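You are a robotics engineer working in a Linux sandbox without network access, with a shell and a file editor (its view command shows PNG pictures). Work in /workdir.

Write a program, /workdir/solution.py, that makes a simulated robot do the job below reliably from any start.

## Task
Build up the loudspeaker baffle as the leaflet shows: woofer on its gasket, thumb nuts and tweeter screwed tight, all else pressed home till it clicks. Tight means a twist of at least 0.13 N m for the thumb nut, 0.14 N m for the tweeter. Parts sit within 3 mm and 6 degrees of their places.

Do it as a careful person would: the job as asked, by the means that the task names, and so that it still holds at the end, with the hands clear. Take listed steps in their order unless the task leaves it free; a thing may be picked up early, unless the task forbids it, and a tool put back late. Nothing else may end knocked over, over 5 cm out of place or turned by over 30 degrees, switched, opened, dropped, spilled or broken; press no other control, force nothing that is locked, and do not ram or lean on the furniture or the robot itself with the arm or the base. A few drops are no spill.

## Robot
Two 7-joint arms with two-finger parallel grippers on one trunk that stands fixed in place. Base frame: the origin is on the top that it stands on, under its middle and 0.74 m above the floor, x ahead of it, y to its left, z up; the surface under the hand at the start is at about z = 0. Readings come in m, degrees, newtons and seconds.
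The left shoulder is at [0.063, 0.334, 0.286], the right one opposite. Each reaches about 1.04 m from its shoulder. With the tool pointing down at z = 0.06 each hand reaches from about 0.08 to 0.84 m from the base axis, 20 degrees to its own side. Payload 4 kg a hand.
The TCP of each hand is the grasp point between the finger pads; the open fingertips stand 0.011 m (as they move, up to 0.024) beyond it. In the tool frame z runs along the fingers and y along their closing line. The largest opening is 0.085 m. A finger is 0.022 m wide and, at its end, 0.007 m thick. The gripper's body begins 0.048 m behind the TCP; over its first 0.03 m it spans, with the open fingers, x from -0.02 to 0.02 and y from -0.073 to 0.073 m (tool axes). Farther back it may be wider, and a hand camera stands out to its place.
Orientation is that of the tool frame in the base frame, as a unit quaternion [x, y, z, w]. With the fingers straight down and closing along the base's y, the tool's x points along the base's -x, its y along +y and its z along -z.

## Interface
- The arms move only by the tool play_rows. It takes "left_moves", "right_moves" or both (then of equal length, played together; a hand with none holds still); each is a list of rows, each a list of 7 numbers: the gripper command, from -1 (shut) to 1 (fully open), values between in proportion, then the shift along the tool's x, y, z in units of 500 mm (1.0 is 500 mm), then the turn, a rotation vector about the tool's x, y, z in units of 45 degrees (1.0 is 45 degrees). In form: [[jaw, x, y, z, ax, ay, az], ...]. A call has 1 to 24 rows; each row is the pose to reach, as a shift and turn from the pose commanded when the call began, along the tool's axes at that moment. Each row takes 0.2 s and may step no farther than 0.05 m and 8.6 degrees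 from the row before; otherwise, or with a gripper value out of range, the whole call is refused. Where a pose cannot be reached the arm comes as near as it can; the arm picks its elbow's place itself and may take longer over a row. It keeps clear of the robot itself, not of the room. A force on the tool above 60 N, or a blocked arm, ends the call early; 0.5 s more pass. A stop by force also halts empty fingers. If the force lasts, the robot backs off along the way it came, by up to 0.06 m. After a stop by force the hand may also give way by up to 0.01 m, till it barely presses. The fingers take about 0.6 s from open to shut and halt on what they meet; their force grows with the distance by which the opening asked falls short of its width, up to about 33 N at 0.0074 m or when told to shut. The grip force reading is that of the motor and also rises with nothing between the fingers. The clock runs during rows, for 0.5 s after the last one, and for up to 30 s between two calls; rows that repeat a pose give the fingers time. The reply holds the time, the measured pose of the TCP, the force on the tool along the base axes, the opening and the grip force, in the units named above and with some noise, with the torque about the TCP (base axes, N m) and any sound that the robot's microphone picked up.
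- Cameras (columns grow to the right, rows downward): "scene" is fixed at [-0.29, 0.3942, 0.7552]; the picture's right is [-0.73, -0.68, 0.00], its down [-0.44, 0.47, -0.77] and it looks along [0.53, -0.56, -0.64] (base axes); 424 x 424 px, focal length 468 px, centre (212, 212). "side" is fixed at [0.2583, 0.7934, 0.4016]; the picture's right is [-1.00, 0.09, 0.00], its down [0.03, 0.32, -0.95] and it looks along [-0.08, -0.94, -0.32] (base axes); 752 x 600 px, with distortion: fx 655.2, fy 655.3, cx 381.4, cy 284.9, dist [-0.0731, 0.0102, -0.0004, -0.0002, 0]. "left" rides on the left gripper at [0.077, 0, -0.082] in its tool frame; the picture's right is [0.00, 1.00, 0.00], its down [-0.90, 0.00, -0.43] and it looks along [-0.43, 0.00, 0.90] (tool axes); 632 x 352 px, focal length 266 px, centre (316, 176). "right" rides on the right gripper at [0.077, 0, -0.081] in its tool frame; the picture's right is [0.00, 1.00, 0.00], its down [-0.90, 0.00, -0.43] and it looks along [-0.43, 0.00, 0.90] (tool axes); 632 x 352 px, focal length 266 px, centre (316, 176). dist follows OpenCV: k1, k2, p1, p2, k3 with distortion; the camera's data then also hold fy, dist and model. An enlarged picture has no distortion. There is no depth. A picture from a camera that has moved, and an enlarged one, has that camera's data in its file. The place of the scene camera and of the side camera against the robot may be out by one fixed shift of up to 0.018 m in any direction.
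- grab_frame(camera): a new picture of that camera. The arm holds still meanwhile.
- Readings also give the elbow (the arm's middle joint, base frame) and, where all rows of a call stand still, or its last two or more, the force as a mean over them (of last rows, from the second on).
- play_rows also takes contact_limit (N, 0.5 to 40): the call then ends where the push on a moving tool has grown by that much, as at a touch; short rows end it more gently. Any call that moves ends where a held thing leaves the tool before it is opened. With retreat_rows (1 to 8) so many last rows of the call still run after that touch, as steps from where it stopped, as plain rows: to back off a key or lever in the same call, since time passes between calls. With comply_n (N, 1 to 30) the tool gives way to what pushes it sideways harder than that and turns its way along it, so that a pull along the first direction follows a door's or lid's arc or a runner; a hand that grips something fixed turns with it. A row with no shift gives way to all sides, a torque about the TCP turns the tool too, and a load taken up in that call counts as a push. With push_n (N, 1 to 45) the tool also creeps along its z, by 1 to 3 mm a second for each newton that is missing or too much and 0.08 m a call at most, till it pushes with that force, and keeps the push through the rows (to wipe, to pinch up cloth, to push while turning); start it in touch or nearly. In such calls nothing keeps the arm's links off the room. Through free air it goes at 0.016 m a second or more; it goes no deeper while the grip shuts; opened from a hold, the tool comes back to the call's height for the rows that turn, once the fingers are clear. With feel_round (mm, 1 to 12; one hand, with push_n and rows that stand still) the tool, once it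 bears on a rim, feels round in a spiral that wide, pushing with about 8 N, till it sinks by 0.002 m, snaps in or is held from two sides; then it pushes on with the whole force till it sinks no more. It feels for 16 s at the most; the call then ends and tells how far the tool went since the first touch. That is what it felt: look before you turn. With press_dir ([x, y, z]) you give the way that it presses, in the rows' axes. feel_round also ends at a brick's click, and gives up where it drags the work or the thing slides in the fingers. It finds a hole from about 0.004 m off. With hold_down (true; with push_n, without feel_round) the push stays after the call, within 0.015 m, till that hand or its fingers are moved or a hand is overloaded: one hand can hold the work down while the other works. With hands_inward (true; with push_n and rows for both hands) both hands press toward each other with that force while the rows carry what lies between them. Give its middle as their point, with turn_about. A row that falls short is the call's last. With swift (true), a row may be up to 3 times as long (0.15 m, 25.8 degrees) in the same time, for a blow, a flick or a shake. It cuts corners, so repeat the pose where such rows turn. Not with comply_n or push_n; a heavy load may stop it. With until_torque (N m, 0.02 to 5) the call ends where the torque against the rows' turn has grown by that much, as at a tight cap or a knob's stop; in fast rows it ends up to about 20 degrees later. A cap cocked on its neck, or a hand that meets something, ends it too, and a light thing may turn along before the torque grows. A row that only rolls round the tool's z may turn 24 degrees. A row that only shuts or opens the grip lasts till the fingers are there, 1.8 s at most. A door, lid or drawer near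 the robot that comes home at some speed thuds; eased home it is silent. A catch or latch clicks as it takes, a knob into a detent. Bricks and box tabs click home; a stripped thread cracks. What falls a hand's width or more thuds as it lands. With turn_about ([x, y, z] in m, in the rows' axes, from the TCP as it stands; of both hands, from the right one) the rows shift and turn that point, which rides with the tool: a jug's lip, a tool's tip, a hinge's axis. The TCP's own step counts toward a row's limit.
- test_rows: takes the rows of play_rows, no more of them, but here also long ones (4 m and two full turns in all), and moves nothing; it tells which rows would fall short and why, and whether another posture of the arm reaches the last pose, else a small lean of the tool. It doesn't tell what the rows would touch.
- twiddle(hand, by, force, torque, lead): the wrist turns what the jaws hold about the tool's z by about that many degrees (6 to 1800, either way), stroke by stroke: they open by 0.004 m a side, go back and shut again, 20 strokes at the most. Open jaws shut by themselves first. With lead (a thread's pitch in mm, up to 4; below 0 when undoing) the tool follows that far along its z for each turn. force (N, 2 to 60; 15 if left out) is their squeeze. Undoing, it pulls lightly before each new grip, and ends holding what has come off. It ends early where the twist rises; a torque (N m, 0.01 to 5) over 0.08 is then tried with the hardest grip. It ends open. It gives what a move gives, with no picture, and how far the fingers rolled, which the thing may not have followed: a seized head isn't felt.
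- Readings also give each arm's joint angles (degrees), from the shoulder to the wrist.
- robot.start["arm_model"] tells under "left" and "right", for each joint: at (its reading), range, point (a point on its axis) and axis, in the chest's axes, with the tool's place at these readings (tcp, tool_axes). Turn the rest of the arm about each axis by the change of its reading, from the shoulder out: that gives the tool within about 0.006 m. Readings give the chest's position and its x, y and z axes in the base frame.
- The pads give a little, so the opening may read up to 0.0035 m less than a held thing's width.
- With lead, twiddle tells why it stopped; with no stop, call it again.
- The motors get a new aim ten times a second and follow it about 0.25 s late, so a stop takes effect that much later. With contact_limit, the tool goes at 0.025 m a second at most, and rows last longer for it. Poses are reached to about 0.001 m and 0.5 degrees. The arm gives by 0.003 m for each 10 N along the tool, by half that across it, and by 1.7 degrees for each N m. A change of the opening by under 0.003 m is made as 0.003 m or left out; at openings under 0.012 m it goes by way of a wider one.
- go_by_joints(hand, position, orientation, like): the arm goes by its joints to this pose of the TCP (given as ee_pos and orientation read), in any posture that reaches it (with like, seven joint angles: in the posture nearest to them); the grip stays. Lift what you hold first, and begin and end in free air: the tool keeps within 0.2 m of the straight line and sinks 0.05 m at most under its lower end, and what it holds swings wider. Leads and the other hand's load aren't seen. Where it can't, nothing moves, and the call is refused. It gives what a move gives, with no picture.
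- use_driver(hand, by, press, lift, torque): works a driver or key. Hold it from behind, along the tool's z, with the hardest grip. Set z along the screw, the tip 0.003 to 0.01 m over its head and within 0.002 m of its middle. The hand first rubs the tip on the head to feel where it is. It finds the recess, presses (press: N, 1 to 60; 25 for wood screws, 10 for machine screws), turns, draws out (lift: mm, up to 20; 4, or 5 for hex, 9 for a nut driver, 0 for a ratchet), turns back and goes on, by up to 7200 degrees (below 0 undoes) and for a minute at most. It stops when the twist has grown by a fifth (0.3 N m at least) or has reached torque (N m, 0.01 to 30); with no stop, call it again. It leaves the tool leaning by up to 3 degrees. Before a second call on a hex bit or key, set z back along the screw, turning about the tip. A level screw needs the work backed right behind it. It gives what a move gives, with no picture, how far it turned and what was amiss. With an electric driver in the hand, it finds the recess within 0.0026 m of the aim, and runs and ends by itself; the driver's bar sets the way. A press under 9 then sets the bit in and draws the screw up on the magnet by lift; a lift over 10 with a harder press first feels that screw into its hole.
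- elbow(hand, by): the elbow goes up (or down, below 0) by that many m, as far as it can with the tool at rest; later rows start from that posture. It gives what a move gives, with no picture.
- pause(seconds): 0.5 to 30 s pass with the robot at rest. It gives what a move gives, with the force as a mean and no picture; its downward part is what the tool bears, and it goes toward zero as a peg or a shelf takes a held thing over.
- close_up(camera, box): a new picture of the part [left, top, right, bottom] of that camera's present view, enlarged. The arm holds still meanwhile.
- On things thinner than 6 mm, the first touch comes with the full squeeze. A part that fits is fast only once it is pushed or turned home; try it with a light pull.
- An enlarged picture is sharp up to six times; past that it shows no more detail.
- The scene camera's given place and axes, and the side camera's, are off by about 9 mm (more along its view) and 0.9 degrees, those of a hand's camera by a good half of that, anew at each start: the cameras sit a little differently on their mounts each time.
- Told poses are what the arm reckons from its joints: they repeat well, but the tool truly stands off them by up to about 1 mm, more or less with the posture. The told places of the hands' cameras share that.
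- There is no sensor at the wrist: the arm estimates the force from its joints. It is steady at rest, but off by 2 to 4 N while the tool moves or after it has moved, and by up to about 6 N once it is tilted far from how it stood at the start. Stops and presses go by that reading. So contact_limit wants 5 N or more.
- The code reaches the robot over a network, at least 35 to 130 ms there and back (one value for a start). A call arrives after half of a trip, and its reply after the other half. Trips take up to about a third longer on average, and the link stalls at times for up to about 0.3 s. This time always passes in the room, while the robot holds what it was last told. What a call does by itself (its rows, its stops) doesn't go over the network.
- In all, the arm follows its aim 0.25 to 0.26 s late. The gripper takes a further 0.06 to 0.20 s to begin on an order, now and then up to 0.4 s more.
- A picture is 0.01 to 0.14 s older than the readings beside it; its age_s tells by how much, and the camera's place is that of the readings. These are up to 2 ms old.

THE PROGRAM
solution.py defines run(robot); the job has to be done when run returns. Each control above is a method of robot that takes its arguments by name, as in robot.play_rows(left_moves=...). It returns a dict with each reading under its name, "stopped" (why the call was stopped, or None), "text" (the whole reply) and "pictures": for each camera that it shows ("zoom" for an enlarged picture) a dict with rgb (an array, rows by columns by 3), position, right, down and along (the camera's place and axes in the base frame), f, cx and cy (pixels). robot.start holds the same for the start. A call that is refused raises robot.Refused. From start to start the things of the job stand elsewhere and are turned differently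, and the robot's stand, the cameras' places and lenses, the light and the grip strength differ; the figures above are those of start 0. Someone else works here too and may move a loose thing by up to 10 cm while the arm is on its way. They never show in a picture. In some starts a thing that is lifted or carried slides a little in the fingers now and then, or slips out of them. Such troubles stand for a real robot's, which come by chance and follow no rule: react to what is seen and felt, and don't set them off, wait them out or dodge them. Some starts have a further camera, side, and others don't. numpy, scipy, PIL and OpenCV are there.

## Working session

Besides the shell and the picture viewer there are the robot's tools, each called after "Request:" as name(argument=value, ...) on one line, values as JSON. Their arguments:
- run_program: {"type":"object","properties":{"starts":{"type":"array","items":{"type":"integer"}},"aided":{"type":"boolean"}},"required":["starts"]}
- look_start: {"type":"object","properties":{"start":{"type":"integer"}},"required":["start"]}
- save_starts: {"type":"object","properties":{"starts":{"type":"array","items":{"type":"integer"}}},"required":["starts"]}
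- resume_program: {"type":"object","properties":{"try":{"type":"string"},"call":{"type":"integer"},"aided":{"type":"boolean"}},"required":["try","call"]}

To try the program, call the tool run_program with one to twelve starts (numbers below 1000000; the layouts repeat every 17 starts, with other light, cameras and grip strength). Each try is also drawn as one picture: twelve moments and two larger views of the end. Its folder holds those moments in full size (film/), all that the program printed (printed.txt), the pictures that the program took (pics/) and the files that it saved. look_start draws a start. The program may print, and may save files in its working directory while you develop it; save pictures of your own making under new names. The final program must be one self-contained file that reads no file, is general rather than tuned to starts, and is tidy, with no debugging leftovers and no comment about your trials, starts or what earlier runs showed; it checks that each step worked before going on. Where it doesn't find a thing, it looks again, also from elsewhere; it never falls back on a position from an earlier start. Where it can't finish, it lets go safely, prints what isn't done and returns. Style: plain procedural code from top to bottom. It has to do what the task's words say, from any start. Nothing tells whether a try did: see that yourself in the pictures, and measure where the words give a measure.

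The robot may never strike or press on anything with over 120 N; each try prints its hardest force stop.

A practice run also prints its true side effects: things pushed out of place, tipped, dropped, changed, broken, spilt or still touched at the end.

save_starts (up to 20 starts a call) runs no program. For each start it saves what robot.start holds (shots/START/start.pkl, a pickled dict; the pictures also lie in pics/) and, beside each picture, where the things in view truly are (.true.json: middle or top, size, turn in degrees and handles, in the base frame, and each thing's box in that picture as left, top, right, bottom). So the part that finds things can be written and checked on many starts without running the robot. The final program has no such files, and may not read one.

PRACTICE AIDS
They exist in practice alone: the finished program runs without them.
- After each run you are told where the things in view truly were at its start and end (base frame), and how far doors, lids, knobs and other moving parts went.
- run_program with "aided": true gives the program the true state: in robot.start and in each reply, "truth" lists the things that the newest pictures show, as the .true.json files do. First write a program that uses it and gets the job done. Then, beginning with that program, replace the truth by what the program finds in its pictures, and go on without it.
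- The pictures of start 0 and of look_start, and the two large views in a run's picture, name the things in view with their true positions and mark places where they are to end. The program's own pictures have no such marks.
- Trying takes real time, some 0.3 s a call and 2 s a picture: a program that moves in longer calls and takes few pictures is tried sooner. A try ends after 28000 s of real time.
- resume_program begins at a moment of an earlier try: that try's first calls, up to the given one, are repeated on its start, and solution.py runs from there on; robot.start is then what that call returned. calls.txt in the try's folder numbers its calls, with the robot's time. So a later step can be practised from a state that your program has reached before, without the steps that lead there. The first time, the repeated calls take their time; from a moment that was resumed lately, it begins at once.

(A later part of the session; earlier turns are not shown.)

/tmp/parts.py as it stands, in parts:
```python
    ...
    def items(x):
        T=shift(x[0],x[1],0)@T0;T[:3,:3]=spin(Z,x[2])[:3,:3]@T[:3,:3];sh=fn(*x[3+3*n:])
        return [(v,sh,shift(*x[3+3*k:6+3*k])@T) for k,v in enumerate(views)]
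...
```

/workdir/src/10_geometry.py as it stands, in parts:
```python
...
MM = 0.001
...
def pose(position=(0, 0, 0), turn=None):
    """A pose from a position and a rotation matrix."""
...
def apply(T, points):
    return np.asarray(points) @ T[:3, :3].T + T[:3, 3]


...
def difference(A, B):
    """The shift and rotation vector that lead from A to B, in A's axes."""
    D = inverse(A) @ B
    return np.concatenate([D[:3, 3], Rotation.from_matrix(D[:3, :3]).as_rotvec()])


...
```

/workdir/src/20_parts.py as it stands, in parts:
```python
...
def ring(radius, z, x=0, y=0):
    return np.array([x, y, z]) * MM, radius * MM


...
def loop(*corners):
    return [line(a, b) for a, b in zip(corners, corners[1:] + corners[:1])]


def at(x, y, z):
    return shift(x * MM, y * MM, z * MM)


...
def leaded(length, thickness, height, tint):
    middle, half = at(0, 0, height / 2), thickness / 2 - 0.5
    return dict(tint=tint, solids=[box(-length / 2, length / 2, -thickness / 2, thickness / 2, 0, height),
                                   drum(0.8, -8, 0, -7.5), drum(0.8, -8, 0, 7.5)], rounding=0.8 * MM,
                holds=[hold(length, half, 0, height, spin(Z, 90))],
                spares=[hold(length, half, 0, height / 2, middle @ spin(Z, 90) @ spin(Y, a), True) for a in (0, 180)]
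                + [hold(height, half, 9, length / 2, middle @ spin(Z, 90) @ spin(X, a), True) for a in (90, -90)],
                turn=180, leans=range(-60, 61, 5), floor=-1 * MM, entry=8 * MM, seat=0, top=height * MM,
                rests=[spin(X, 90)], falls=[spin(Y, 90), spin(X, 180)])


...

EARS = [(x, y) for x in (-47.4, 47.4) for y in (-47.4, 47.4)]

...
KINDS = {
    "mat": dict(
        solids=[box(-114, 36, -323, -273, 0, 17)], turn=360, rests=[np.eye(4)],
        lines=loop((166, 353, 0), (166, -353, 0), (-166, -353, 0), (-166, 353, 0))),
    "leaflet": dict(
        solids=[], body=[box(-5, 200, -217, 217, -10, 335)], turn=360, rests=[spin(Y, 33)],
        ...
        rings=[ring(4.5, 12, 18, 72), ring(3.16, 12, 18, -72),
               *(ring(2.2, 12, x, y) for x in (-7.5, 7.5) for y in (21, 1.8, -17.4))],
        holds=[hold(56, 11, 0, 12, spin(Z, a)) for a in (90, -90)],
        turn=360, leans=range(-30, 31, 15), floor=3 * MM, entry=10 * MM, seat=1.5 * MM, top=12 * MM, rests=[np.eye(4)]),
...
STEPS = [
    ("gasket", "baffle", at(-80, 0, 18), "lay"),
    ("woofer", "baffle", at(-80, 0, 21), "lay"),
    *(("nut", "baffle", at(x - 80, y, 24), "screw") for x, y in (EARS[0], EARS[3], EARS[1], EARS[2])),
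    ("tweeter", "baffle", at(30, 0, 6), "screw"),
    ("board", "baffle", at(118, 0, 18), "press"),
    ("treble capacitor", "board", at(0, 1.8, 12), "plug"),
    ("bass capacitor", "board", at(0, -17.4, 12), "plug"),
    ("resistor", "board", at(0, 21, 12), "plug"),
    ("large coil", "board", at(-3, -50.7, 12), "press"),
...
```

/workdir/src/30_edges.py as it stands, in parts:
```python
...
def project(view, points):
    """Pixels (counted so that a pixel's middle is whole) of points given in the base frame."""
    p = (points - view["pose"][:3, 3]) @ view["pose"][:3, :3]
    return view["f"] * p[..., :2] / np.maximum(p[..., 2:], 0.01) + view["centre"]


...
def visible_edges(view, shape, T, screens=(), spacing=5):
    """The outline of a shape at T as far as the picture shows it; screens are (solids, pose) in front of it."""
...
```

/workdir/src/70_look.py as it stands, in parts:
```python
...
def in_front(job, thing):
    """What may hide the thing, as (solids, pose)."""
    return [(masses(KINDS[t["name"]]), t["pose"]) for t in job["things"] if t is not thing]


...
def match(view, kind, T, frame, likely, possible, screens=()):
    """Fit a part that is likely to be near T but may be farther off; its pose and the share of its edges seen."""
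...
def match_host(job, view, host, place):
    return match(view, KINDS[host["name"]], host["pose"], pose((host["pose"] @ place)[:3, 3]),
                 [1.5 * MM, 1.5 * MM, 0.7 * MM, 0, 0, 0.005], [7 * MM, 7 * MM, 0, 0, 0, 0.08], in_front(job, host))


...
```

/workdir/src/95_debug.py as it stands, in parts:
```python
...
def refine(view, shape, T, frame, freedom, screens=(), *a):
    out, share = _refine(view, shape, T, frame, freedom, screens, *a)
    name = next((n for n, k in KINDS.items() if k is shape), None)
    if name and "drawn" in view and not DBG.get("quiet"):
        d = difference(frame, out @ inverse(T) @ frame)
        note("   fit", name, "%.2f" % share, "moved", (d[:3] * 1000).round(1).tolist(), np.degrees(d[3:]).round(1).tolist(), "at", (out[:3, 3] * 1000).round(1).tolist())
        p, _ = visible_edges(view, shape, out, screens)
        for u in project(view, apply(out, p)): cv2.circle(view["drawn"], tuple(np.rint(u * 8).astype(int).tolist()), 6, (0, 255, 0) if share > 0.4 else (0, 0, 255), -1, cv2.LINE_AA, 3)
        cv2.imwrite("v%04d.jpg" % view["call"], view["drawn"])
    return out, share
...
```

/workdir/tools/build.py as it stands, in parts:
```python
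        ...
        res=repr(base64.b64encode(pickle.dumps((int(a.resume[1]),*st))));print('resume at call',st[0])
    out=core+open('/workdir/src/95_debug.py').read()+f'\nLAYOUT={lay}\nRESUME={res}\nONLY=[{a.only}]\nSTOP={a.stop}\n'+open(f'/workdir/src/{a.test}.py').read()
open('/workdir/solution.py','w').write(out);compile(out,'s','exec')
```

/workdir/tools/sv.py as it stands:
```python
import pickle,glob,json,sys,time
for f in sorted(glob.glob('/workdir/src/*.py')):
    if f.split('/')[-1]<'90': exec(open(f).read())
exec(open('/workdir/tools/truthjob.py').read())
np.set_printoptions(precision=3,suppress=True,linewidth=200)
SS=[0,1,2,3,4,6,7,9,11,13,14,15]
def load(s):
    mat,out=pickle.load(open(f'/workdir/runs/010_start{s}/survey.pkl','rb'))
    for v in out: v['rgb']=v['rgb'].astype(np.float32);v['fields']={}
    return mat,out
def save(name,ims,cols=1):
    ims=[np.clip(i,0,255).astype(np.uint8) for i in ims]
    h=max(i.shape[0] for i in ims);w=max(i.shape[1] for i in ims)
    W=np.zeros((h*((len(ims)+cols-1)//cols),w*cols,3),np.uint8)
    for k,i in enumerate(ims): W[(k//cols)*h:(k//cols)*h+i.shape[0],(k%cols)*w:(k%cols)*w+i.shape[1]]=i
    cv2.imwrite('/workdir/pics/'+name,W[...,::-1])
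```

View /workdir/pics/s1.jpg

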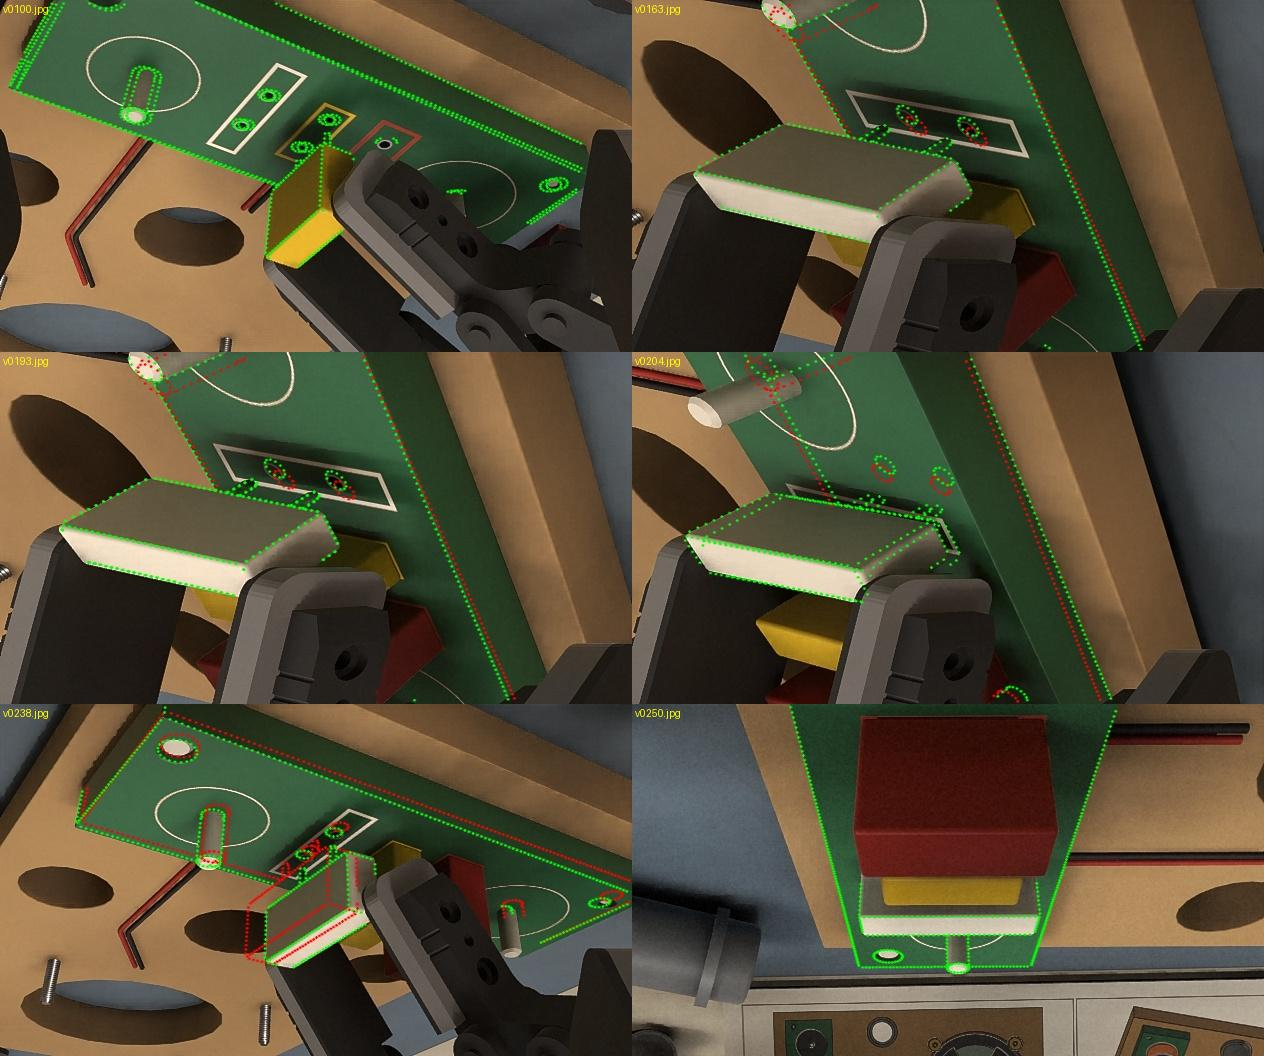

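```bash
cd /workdir; grep -v "^   fit" runs/015_start0/log.txt | awk '/^19[3-9] |^20[0-9] |^21[0-5] |^24[0-9] /' | cut -c1-210 | sed -E "s/, 'press_dir': \[[^]]*\]//"
```

```text
193 close_up r  {'box': [0, 143, 195, 252]}  
194 rows l 3  t=258.6 p=[385.3, -216.7, 60.2] F=[1.7, 1.8, -0.5] w=39.9 
195 rows l 19 {'contact_limit': 5} t=261.5 p=[385.2, -216.9, 57.8] F=[2.4, 1.1, 1.1] w=39.9 j=[93, 60, 21, 86, 55, 41, -126] stopped in row 11 (left hand): the force on the tool changed by as much as was asked;
196 rows l 6 {'push_n': 9} t=263.3 p=[385.0, -217.1, 55.8] F=[1.4, 2.8, 7.8] w=39.9 
197 rows l 6 {'push_n': 14} t=265.1 p=[384.8, -217.2, 52.7] F=[0.4, 4.6, 14.3] w=39.9 
198 rows l 6 {'push_n': 20} t=267.0 p=[384.7, -217.2, 52.6] F=[-0.8, 6.1, 19.3] w=39.9 
199 rows l 6 {'push_n': 27} t=268.8 p=[384.7, -217.2, 52.5] F=[-2.6, 8.7, 27.1] w=39.9 
200 rows l 4  t=270.2 p=[384.8, -217.3, 52.7] F=[0.6, 4.4, 14.4] w=39.9 
201 rows l 3  t=271.5 p=[384.5, -215.9, 53.2] F=[1.0, 0.6, -4.9] w=39.9 
202 rows l 3  t=272.7 p=[385.4, -217.0, 63.8] F=[1.7, 1.4, -9.0] w=39.9 
203 close_up l  {'box': [195, 155, 452, 298]}  
204 close_up r  {'box': [0, 135, 209, 251]}  
205 test_rows r 9   every row is in reach
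206 rows r 9  t=276.2 p=[357.1, -534.3, 300.3] F=[0.5, 0.1, -1.1] w=85.3 j=[-28, 8, 9, 99, -1, 73, 2] 
207 rows l 2  t=277.2 p=[385.4, -216.7, 71.6] F=[1.1, 3.0, -8.4] w=39.9 
208 test_rows l 24   every row is in reach
209 rows l 20  t=282.0 p=[258.1, -304.0, 116.0] F=[-1.1, 2.4, 0.2] w=39.9 j=[46, 47, -30, 103, 1, -6, -150] 
210 rows l 4  t=283.5 p=[259.0, -303.9, 70.2] F=[-0.1, 1.8, 0.5] w=39.9 
211 close_up l  {'box': [193, 144, 454, 289]}  
212 rows l 2  t=284.8 p=[258.5, -303.6, 61.0] F=[0.0, 1.4, 0.8] w=39.9 
213 rows l 2 {'contact_limit': 6} t=286.7 p=[259.5, -303.9, 30.7] F=[-0.9, 3.2, -0.6] w=39.9 
214 rows l 13 {'contact_limit': 5} t=289.6 p=[259.5, -304.0, 25.1] F=[-1.6, 2.6, -0.2] w=39.9 j=[46, 58, -28, 103, 4, -17, -149] stopped in row 11 (left hand): the force on the tool changed by as much as was as
215 rows l 1  t=290.6 p=[259.4, -304.0, 25.0] F=[-1.5, 2.5, -0.5] w=56.1 
240 rows l 3  t=324.9 p=[386.5, -218.9, 62.4] F=[1.1, 0.2, -0.5] w=39.9 
241 rows l 3  t=326.1 p=[386.6, -218.7, 61.9] F=[0.1, -0.4, 0.0] w=39.9 
242 rows l 19 {'contact_limit': 5} t=328.6 p=[386.9, -219.0, 60.7] F=[0.5, 0.4, 0.0] w=39.9 j=[103, 65, 55, 83, 158, -36, -58] stopped in row 9 (left hand): the force on the tool changed by as much as was asked
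243 rows l 6 {'push_n': 9} t=330.4 p=[386.8, -219.0, 58.3] F=[-2.4, 4.1, 8.2] w=39.9 
244 rows l 6 {'push_n': 14} t=332.3 p=[387.5, -219.3, 54.7] F=[-2.7, 4.7, 14.0] w=39.9 heard: snap
245 rows l 1  t=333.7 p=[387.4, -219.3, 54.8] F=[0.3, 0.6, -2.0] w=56.1 
246 rows l 4  t=335.1 p=[387.6, -218.4, 89.5] F=[0.3, 0.9, -1.6] w=56.1 
247 rows l 3  t=336.4 p=[386.9, -219.5, 100.1] F=[0.5, 0.6, -2.3] w=56.1 
248 rows l 1  t=337.6 p=[386.9, -219.5, 99.8] F=[0.5, 0.5, -2.2] w=84.8 
249 grab_frame l    
```

```bash
cd /workdir; ls runs/015_start0/pics | head -20 | tr '\n' ' '; cat tools/xlib.py | head -40; python - <<'EOF'
import pickle
st,views=pickle.load(open('/workdir/runs/011_start0/state.pkl','rb'))
print([(v['call'],v['hand']) for v in views][:60])
EOF
grep -n "fit board" runs/011_start0/log.txt | head -12; ls runs/011_start0/pics | head -70 | tr '\n' ' '
```

```text
102_left.json 102_left.png 103_right.json 103_right.png 107_zoom.json 107_zoom.png 122_zoom.json 122_zoom.png 123_zoom.json 123_zoom.png 134_left.json 134_left.png 135_zoom.json 135_zoom.png 141_zoom.json 141_zoom.png 156_zoom.json 156_zoom.png 157_zoom.json 157_zoom.png import numpy as np, pickle
from scipy.spatial.transform import Rotation as R
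def frame(z, xdir):
    z=np.array(z,float);z/=np.linalg.norm(z)
    x=np.array(xdir,float);x-=z*(x@z);x/=np.linalg.norm(x)
    return np.c_[x,np.cross(z,x),z]
CAMP=np.array([0.077,0,-0.082]); CAMR=np.array([[0,1,0],[-0.9025,0,-0.4308],[-0.4308,0,0.9025]]).T
def viewpose(target, along, down, dist):
    a=np.array(along,float);a/=np.linalg.norm(a)
    d=np.array(down,float);d-=a*(d@a);d/=np.linalg.norm(d)
    C=np.c_[np.cross(d,a),d,a]
    Rt=R.from_matrix(C@CAMR.T).as_matrix()
    return np.array(target)-a*dist-Rt@CAMP, Rt
def goj(robot,hand,p,Rt,**k):
    return robot.go_by_joints(hand=hand,position=[float(v) for v in p],orientation=[float(v) for v in R.from_matrix(Rt).as_quat()],**k)
def proj(pic,P):
    d=np.array(P)-pic['position']
    z=d@pic['along']
    return np.array([pic['cx']+pic['f']*(d@pic['right'])/z,pic['cy']+pic['f']*(d@pic['down'])/z]),z
def zoom(robot,hand,pic,P,size):
    uv,z=proj(pic,P); h=max(size/2*pic['f']/z,29.4); w=h*632/352
    b=[uv[0]-w,uv[1]-h,uv[0]+w,uv[1]+h]
    return robot.close_up(camera=hand,box=[int(round(v)) for v in b])
def Rz(a): return R.from_rotvec([0,0,a]).as_matrix()
def Ry(a): return R.from_rotvec([0,a,0]).as_matrix()
def ik0(hand,p,Rt):
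    s=1 if hand=='left' else -1
    d=np.array(p)-0.3095*Rt[:,2]-np.array([0.06,0.33*s,0.2857])
    az=np.arctan2(d[1],d[0]);r=np.hypot(*d[:2]);L1,L2=0.4208,0.3144
    j4=np.arccos(np.clip((d@d-L1**2-L2**2)/(2*L1*L2),-1,1))
    j2=np.arctan2(r,d[2])-np.arctan2(L2*np.sin(j4),L1+L2*np.cos(j4))
    M=(Rz(az)@Ry(j2+j4)).T@Rt@np.diag([-1,-1,1])
    a5,j6,a7=R.from_matrix(M).as_euler('ZYZ')
    if abs(a5)>np.pi/2: a5-=np.sign(a5)*np.pi;j6=-j6;a7-=np.sign(a7)*np.pi
    return [float(v) for v in np.degrees([-s*az,j2,0,j4,s*a5,j6,s*a7]).round(1)]
def gol(robot,hand,p,Rt):
    return goj(robot,hand,p,Rt,like=ik0(hand,p,Rt))
[(2, 'right'), (4, 'left'), (8, 'right'), (12, 'right'), (16, 'right'), (17, 'right'), (18, 'right'), (19, 'right'), (20, 'right'), (21, 'right'), (22, 'right'), (26, 'right'), (27, 'right'), (28, 'right'), (29, 'right'), (30, 'right'), (31, 'right'), (32, 'right'), (33, 'right'), (34, 'right'), (35, 'right'), (41, 'left'), (42, 'left'), (43, 'left'), (44, 'left'), (48, 'left'), (49, 'left'), (53, 'left'), (62, 'left'), (64, 'left'), (73, 'left'), (74, 'left'), (85, 'left'), (95, 'left'), (155, 'left'), (159, 'left'), (162, 'left'), (220, 'left'), (228, 'left'), (229, 'left'), (244, 'left'), (245, 'left'), (258, 'left'), (259, 'left'), (269, 'right'), (270, 'right'), (274, 'right'), (282, 'right'), (292, 'left'), (301, 'left'), (364, 'left'), (366, 'left'), (426, 'left'), (428, 'left'), (482, 'left'), (491, 'left'), (492, 'left'), (501, 'right'), (502, 'right'), (509, 'left')]
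150:   fit board 0.67 moved [-0.9, 0.7, 0.0] [0.0, 0.0, -0.1] at [125.2, -96.4, 0.0]
151:   fit board 0.97 moved [-0.5, -0.7, 0.0] [0.0, 0.0, 0.8] at [123.7, -95.8, 0.0]
152:   fit board 0.56 moved [-0.3, 0.5, 0.0] [0.0, 0.0, 0.1] at [125.8, -96.5, 0.0]
153:   fit board 0.77 moved [-0.6, -0.3, 0.0] [0.0, 0.0, -0.5] at [123.5, -99.2, 0.0]
155:   fit board 0.87 moved [-0.1, -0.2, 0.0] [0.0, 0.0, 0.0] at [123.6, -96.0, 0.0]
156:   fit board 0.69 moved [-0.1, -0.2, 0.0] [0.0, 0.0, 0.0] at [123.6, -96.0, 0.0]
157:   fit board 0.71 moved [-0.2, 0.2, 0.1] [0.0, 0.0, 0.0] at [123.5, -99.2, 0.1]
299:   fit board 0.60 moved [1.5, -0.3, 0.0] [0.0, 0.0, 0.4] at [125.1, -96.2, 0.0]
300:   fit board 0.99 moved [-0.8, 0.4, 0.0] [0.0, 0.0, 0.4] at [124.9, -102.1, 0.0]
310:   fit board 0.98 moved [-0.3, 0.0, -0.0] [0.0, 0.1, 0.0] at [381.9, -213.3, 33.4]
315:   fit board 0.98 moved [-0.0, 0.0, -0.0] [0.0, -0.0, -0.0] at [384.4, -216.4, 34.3]
330:   fit board 0.98 moved [-0.1, -0.2, -0.1] [0.1, -0.0, 0.0] at [384.9, -216.7, 19.4]
000_left.json 000_left.png 000_right.json 000_right.png 000_scene.json 000_scene.png 000_side.json 000_side.png 003_zoom.json 003_zoom.png 006_zoom.json 006_zoom.png 010_right.json 010_right.png 015_zoom.json 015_zoom.png 019_zoom.json 019_zoom.png 020_zoom.json 020_zoom.png 022_zoom.json 022_zoom.png 023_zoom.json 023_zoom.png 025_zoom.json 025_zoom.png 026_zoom.json 026_zoom.png 028_zoom.json 028_zoom.png 032_zoom.json 032_zoom.png 033_zoom.json 033_zoom.png 035_zoom.json 035_zoom.png 036_zoom.json 036_zoom.png 037_zoom.json 037_zoom.png 038_zoom.json 038_zoom.png 040_zoom.json 040_zoom.png 041_zoom.json 041_zoom.png 042_zoom.json 042_zoom.png 043_zoom.json 043_zoom.png 051_zoom.json 051_zoom.png 052_zoom.json 052_zoom.png 053_zoom.json 053_zoom.png 054_zoom.json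 054_zoom.png 058_zoom.json 058_zoom.png 059_zoom.json 059_zoom.png 064_zoom.json 064_zoom.png 076_zoom.json 076_zoom.png 078_zoom.json 078_zoom.png 089_left.json 089_left.png 
```

```bash
cd /workdir; cat > tools/views.py <<'EOF'
exec(open('/workdir/tools/sv.py').read())
def views(run):
    d=glob.glob(f'/workdir/runs/{run}*')[0]
    V=pickle.load(open(d+'/state.pkl','rb'))[1]
    P=sorted((p for p in glob.glob(d+'/pics/*.png') if not p.split('/')[-1].startswith('000')),key=lambda p:int(p.split('/')[-1].split('_')[0]))
    P=P[len(P)-len(V):]
    out={}
    for v,p in zip(V,P):
        v['file']=p;out[v['call']]=v
    return out
def get(v):
    v=dict(v,rgb=cv2.imread(v['file'])[...,::-1].astype(np.float32),fields={})
    return v
def thing(v,name): return [t for t in v['things'] if t['name']==name][0]
def overlay(v,kind,T,screens=(),im=None,col=(0,255,0)):
    im=v['rgb'].astype(np.uint8).copy() if im is None else im
    p,_=visible_edges(v,kind,T,screens)
    for u in project(v,apply(T,p)): cv2.circle(im,tuple(np.rint(u*8).astype(int).tolist()),6,col,-1,cv2.LINE_AA,3)
    return im
EOF
cat > /tmp/r.py <<'EOF'
exec(open('/workdir/tools/views.py').read())
ims=[]
for run,calls in (('011_start0',(53,74)),('011_start3',None)):
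    V=views(run)
    if calls is None:
        calls=[c for c,v in V.items() if any(t['name']=='board' and t['host'] for t in v['things'])][1:2]
    for c in calls:
        v=get(V[c]);T=thing(v,'board')['pose']
        T,s=match(v,KINDS['board'],T,T,[2*MM,2*MM,2*MM,.01,.01,.02],[9*MM,9*MM,0,0,0,.1]);print(c,s)
        y,x=np.meshgrid(np.arange(-82,82,0.1),np.arange(-30,30,0.1))
        px=project(v,apply(T,np.dstack([x,y,0*x+12])*MM)).astype(np.float32)
        im=cv2.remap(v['rgb'],px,None,cv2.INTER_CUBIC);ims.append(im)
        g=im.mean(2)
        def peaks(p,o,thr=12):
            from scipy.signal import find_peaks
            k,pr=find_peaks(p,prominence=thr,width=1);return [(round(o+0.1*(a+b)/2,1),round(0.1*(b-a),1)) for a,b in zip(pr['left_ips'],pr['right_ips'])]
        r=im[...,0]
        print('along y at x=0',peaks(r[280:320].mean(0),-82,10));print('along y at x=-3',peaks(r[265:275].mean(0),-82,10))
        for yy in (21+3,1.8+3.5,-17.4+4,52,-50.7): print(yy,peaks(r[:,int((yy+82)*10)-5:int((yy+82)*10)+5].mean(1),-30,10))
save('s1.jpg',[i[::2,::2] for i in ims]+[ims[1][:,420:1240]],1)
EOF
python /tmp/r.py
```

```text
53 0.9855072463768116
along y at x=0 [(np.float64(-69.2), np.float64(1.4)), (np.float64(-64.4), np.float64(3.9)), (np.float64(-32.0), np.float64(1.0)), (np.float64(-23.5), np.float64(2.1)), (np.float64(-11.6), np.float64(2.3)), (np.float64(-2.9), np.float64(1.4)), (np.float64(6.1), np.float64(1.4)), (np.float64(16.6), np.float64(1.4)), (np.float64(24.8), np.float64(1.3)), (np.float64(37.7), np.float64(1.0)), (np.float64(50.7), np.float64(4.9)), (np.float64(66.1), np.float64(0.9))]
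along y at x=-3 [(np.float64(-69.5), np.float64(1.3)), (np.float64(-64.2), np.float64(5.7)), (np.float64(-31.7), np.float64(1.4)), (np.float64(-23.5), np.float64(2.2)), (np.float64(-11.5), np.float64(2.2)), (np.float64(-2.9), np.float64(1.5)), (np.float64(6.1), np.float64(1.4)), (np.float64(11.8), np.float64(1.5)), (np.float64(16.6), np.float64(1.4)), (np.float64(24.8), np.float64(1.2)), (np.float64(37.3), np.float64(0.7)), (np.float64(50.6), np.float64(6.1)), (np.float64(66.4), np.float64(0.6))]
24 [(np.float64(-19.4), np.float64(1.4)), (np.float64(19.7), np.float64(1.1))]
5.3 [(np.float64(-13.0), np.float64(1.5)), (np.float64(13.1), np.float64(1.1))]
-13.399999999999999 [(np.float64(-15.4), np.float64(2.1)), (np.float64(15.7), np.float64(1.9))]
52 [(np.float64(-17.3), np.float64(0.8)), (np.float64(-3.2), np.float64(5.8)), (np.float64(11.3), np.float64(0.8))]
-50.7 [(np.float64(-22.0), np.float64(0.9)), (np.float64(-1.3), np.float64(2.4)), (np.float64(16.0), np.float64(0.8))]
74 0.9682539682539683
along y at x=0 [(np.float64(-69.3), np.float64(1.7)), (np.float64(-63.3), np.float64(5.6)), (np.float64(-31.9), np.float64(1.1)), (np.float64(-23.6), np.float64(1.9)), (np.float64(-11.5), np.float64(2.1)), (np.float64(-2.9), np.float64(1.6)), (np.float64(6.1), np.float64(1.7)), (np.float64(16.7), np.float64(1.4)), (np.float64(24.9), np.float64(1.3)), (np.float64(37.8), np.float64(1.0)), (np.float64(49.8), np.float64(5.4)), (np.float64(66.1), np.float64(1.0))]
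along y at x=-3 [(np.float64(-69.6), np.float64(1.3)), (np.float64(-63.3), np.float64(6.6)), (np.float64(-45.6), np.float64(2.8)), (np.float64(-31.7), np.float64(1.5)), (np.float64(-23.5), np.float64(2.0)), (np.float64(-11.5), np.float64(2.1)), (np.float64(-2.9), np.float64(1.7)), (np.float64(6.1), np.float64(1.6)), (np.float64(16.6), np.float64(1.4)), (np.float64(24.9), np.float64(1.3)), (np.float64(37.5), np.float64(0.9)), (np.float64(49.7), np.float64(6.6)), (np.float64(66.4), np.float64(0.8))]
24 [(np.float64(-19.4), np.float64(1.2)), (np.float64(19.7), np.float64(1.3))]
5.3 [(np.float64(-13.0), np.float64(1.4)), (np.float64(13.2), np.float64(1.3))]
-13.399999999999999 [(np.float64(-15.5), np.float64(1.9)), (np.float64(15.7), np.float64(2.0))]
52 [(np.float64(-25.9), np.float64(3.0)), (np.float64(-17.3), np.float64(0.7)), (np.float64(-3.0), np.float64(5.8)), (np.float64(11.4), np.float64(0.7))]
-50.7 [(np.float64(-21.9), np.float64(0.9)), (np.float64(-5.0), np.float64(2.7)), (np.float64(-0.5), np.float64(1.3)), (np.float64(16.1), np.float64(1.2))]
87 0.192
along y at x=0 [(np.float64(-77.1), np.float64(6.1)), (np.float64(-28.7), np.float64(4.7)), (np.float64(7.6), np.float64(38.6)), (np.float64(25.7), np.float64(1.5)), (np.float64(51.2), np.float64(2.8)), (np.float64(68.5), np.float64(2.6))]
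along y at x=-3 [(np.float64(-77.2), np.float64(5.8)), (np.float64(-28.7), np.float64(4.8)), (np.float64(7.6), np.float64(38.7)), (np.float64(25.6), np.float64(1.5)), (np.float64(51.1), np.float64(2.8)), (np.float64(68.5), np.float64(2.6))]
24 []
5.3 []
-13.399999999999999 []
52 []
-50.7 [(np.float64(-18.5), np.float64(2.7)), (np.float64(17.5), np.float64(2.1))]
```

View /workdir/pics/s1.jpg

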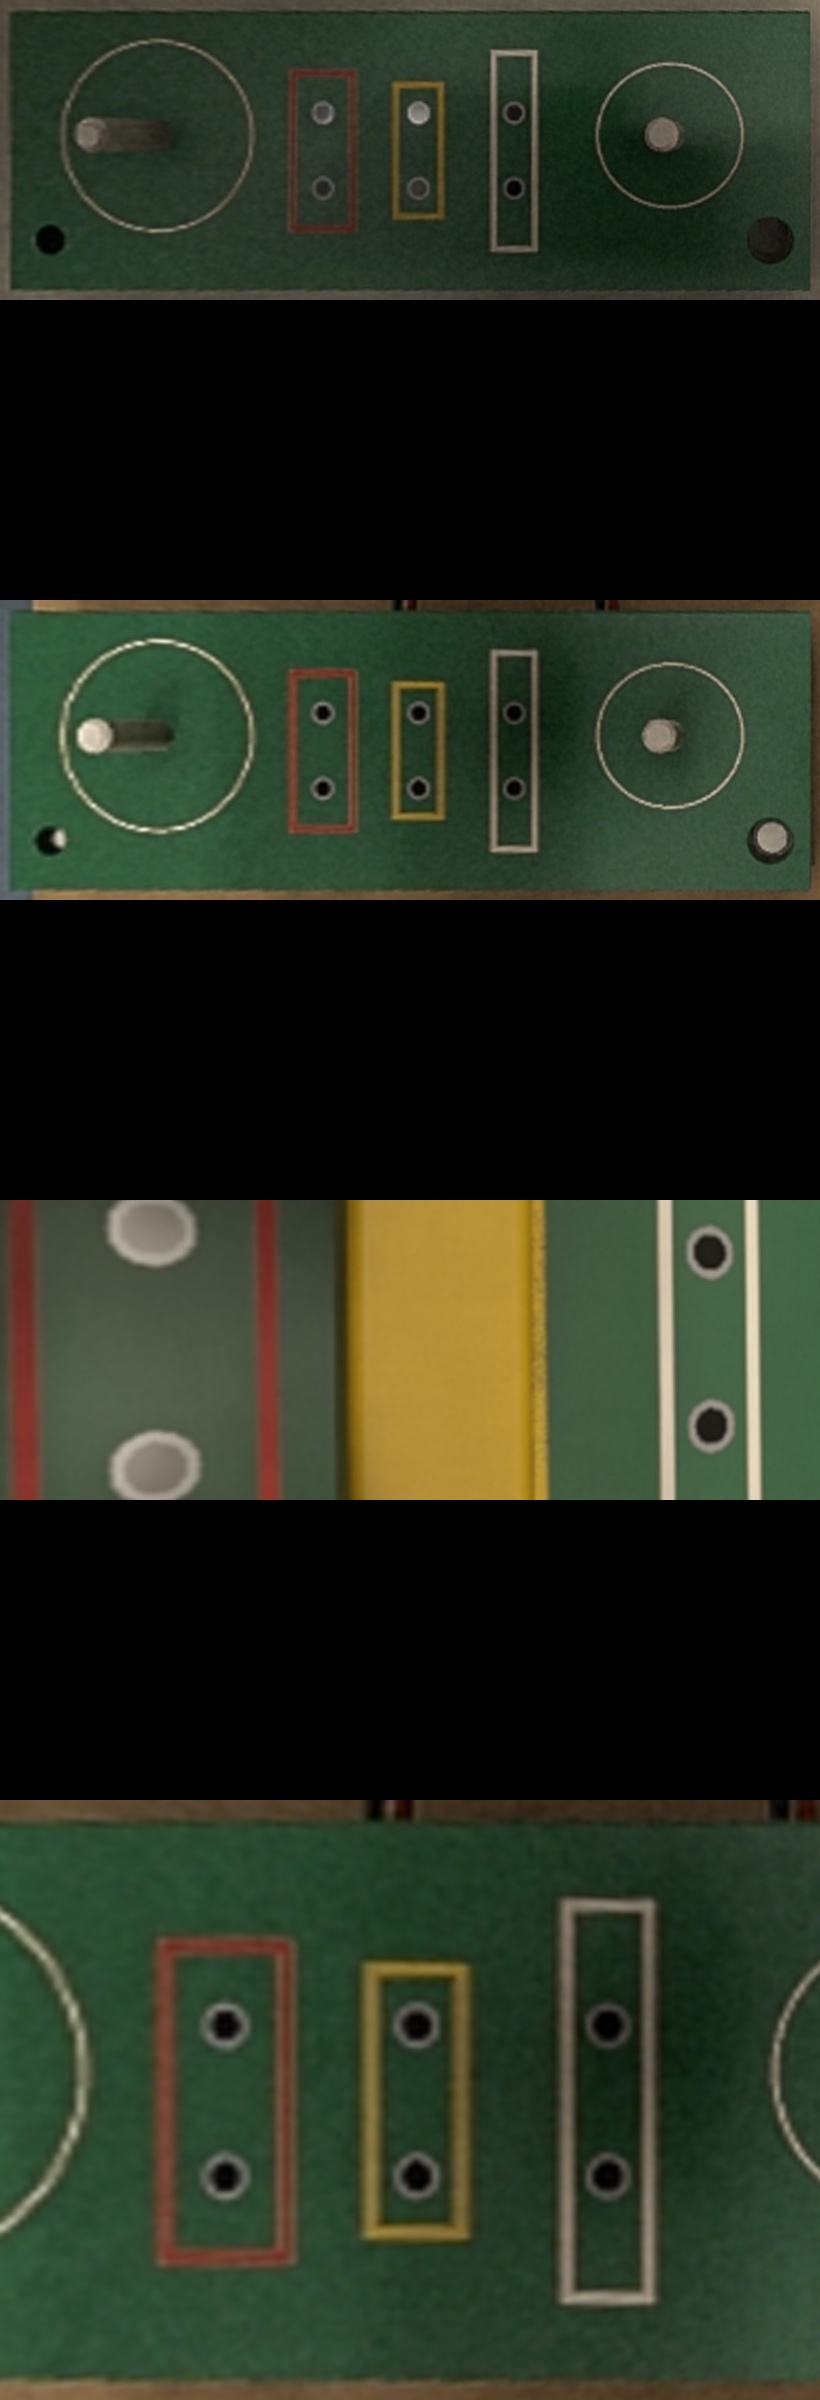

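```bash
cd /workdir; python - <<'EOF'
def sub(f, a, b, n=1):
    p='/workdir/src/'+f; s=open(p).read()
    assert s.count(a)>=1, (f,a)
    open(p,'w').write(s.replace(a,b,n))
sub('20_parts.py','''               *(ring(2.2, 12, x, y) for x in (-7.5, 7.5) for y in (21, 1.8, -17.4))],
''','''               *(ring(2.3, 12, x, y) for x in (-7.5, 7.5) for y, _, _ in FOOTPRINTS)],
        printed=[edge for y, a, b in FOOTPRINTS for a, b in ((a, b), (a - 1, b - 1))
                 for edge in loop((a, y + b, 12), (a, y - b, 12), (-a, y - b, 12), (-a, y + b, 12))],
''')
sub('20_parts.py','EARS = [(x, y)','FOOTPRINTS = [(1.65, 13.55, 5), (-17.5, 16.05, 6.5), (20.8, 20.05, 4.6)]\nEARS = [(x, y)')
sub('20_parts.py','at(0, 1.8, 12)','at(0, 1.65, 12)');sub('20_parts.py','at(0, -17.4, 12)','at(0, -17.5, 12)');sub('20_parts.py','at(0, 21, 12)','at(0, 20.8, 12)')
sub('20_parts.py','floor=-1 * MM, entry=8 * MM','floor=0, entry=8 * MM')
sub('70_look.py','''    return match(view, KINDS[host["name"]], host["pose"], pose((host["pose"] @ place)[:3, 3]),
''','''    kind = KINDS[host["name"]]
    return match(view, dict(kind, lines=kind.get("printed", [])), host["pose"], pose((host["pose"] @ place)[:3, 3]),
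''')
sub('95_debug.py','if k is shape), None)','if k["solids"] is shape["solids"]), None)')
EOF
cat > /tmp/r.py <<'EOF'
exec(open('/workdir/tools/views.py').read())
V=views('015_start0');ims=[]
for c,pl in ((100,8),(130,9),(163,10),(179,10),(193,10),(238,10),(99,8),(162,10),(237,10)):
    v=get(V[c]);job=dict(things=v['things']);host=thing(v,'board');place=STEPS[pl][2]
    T,s=match_host(job,v,host,place);d=difference(host['pose']@place,T@place)
    print(c,round(s,2),d[:3]*1000,np.degrees(d[3:]))
    k=KINDS['board'];ims.append(overlay(v,dict(k,lines=k['printed']),T,in_front(job,host)))
save('s1.jpg',ims[:6],2)
EOF
python /tmp/r.py
```

```text
100 0.95 [-1.615  1.752  0.994] [ 0.     0.    -0.787]
130 0.92 [-1.906  1.429  0.207] [ 0.     0.    -0.563]
163 0.83 [-1.532  1.505  0.106] [ 0.     0.    -1.083]
179 0.85 [-1.931  1.557  0.213] [ 0.    0.   -1.06]
193 0.68 [-1.447  2.459  0.084] [ 0.    0.   -1.06]
238 0.66 [-2.856  0.894  0.143] [ 0.     0.    -1.195]
99 0.98 [0.239 0.015 0.242] [ 0.     0.    -0.014]
162 0.97 [0.072 0.13  0.149] [ 0.     0.    -0.002]
237 0.78 [-0.298  0.05  -0.171] [ 0.     0.    -0.034]
```

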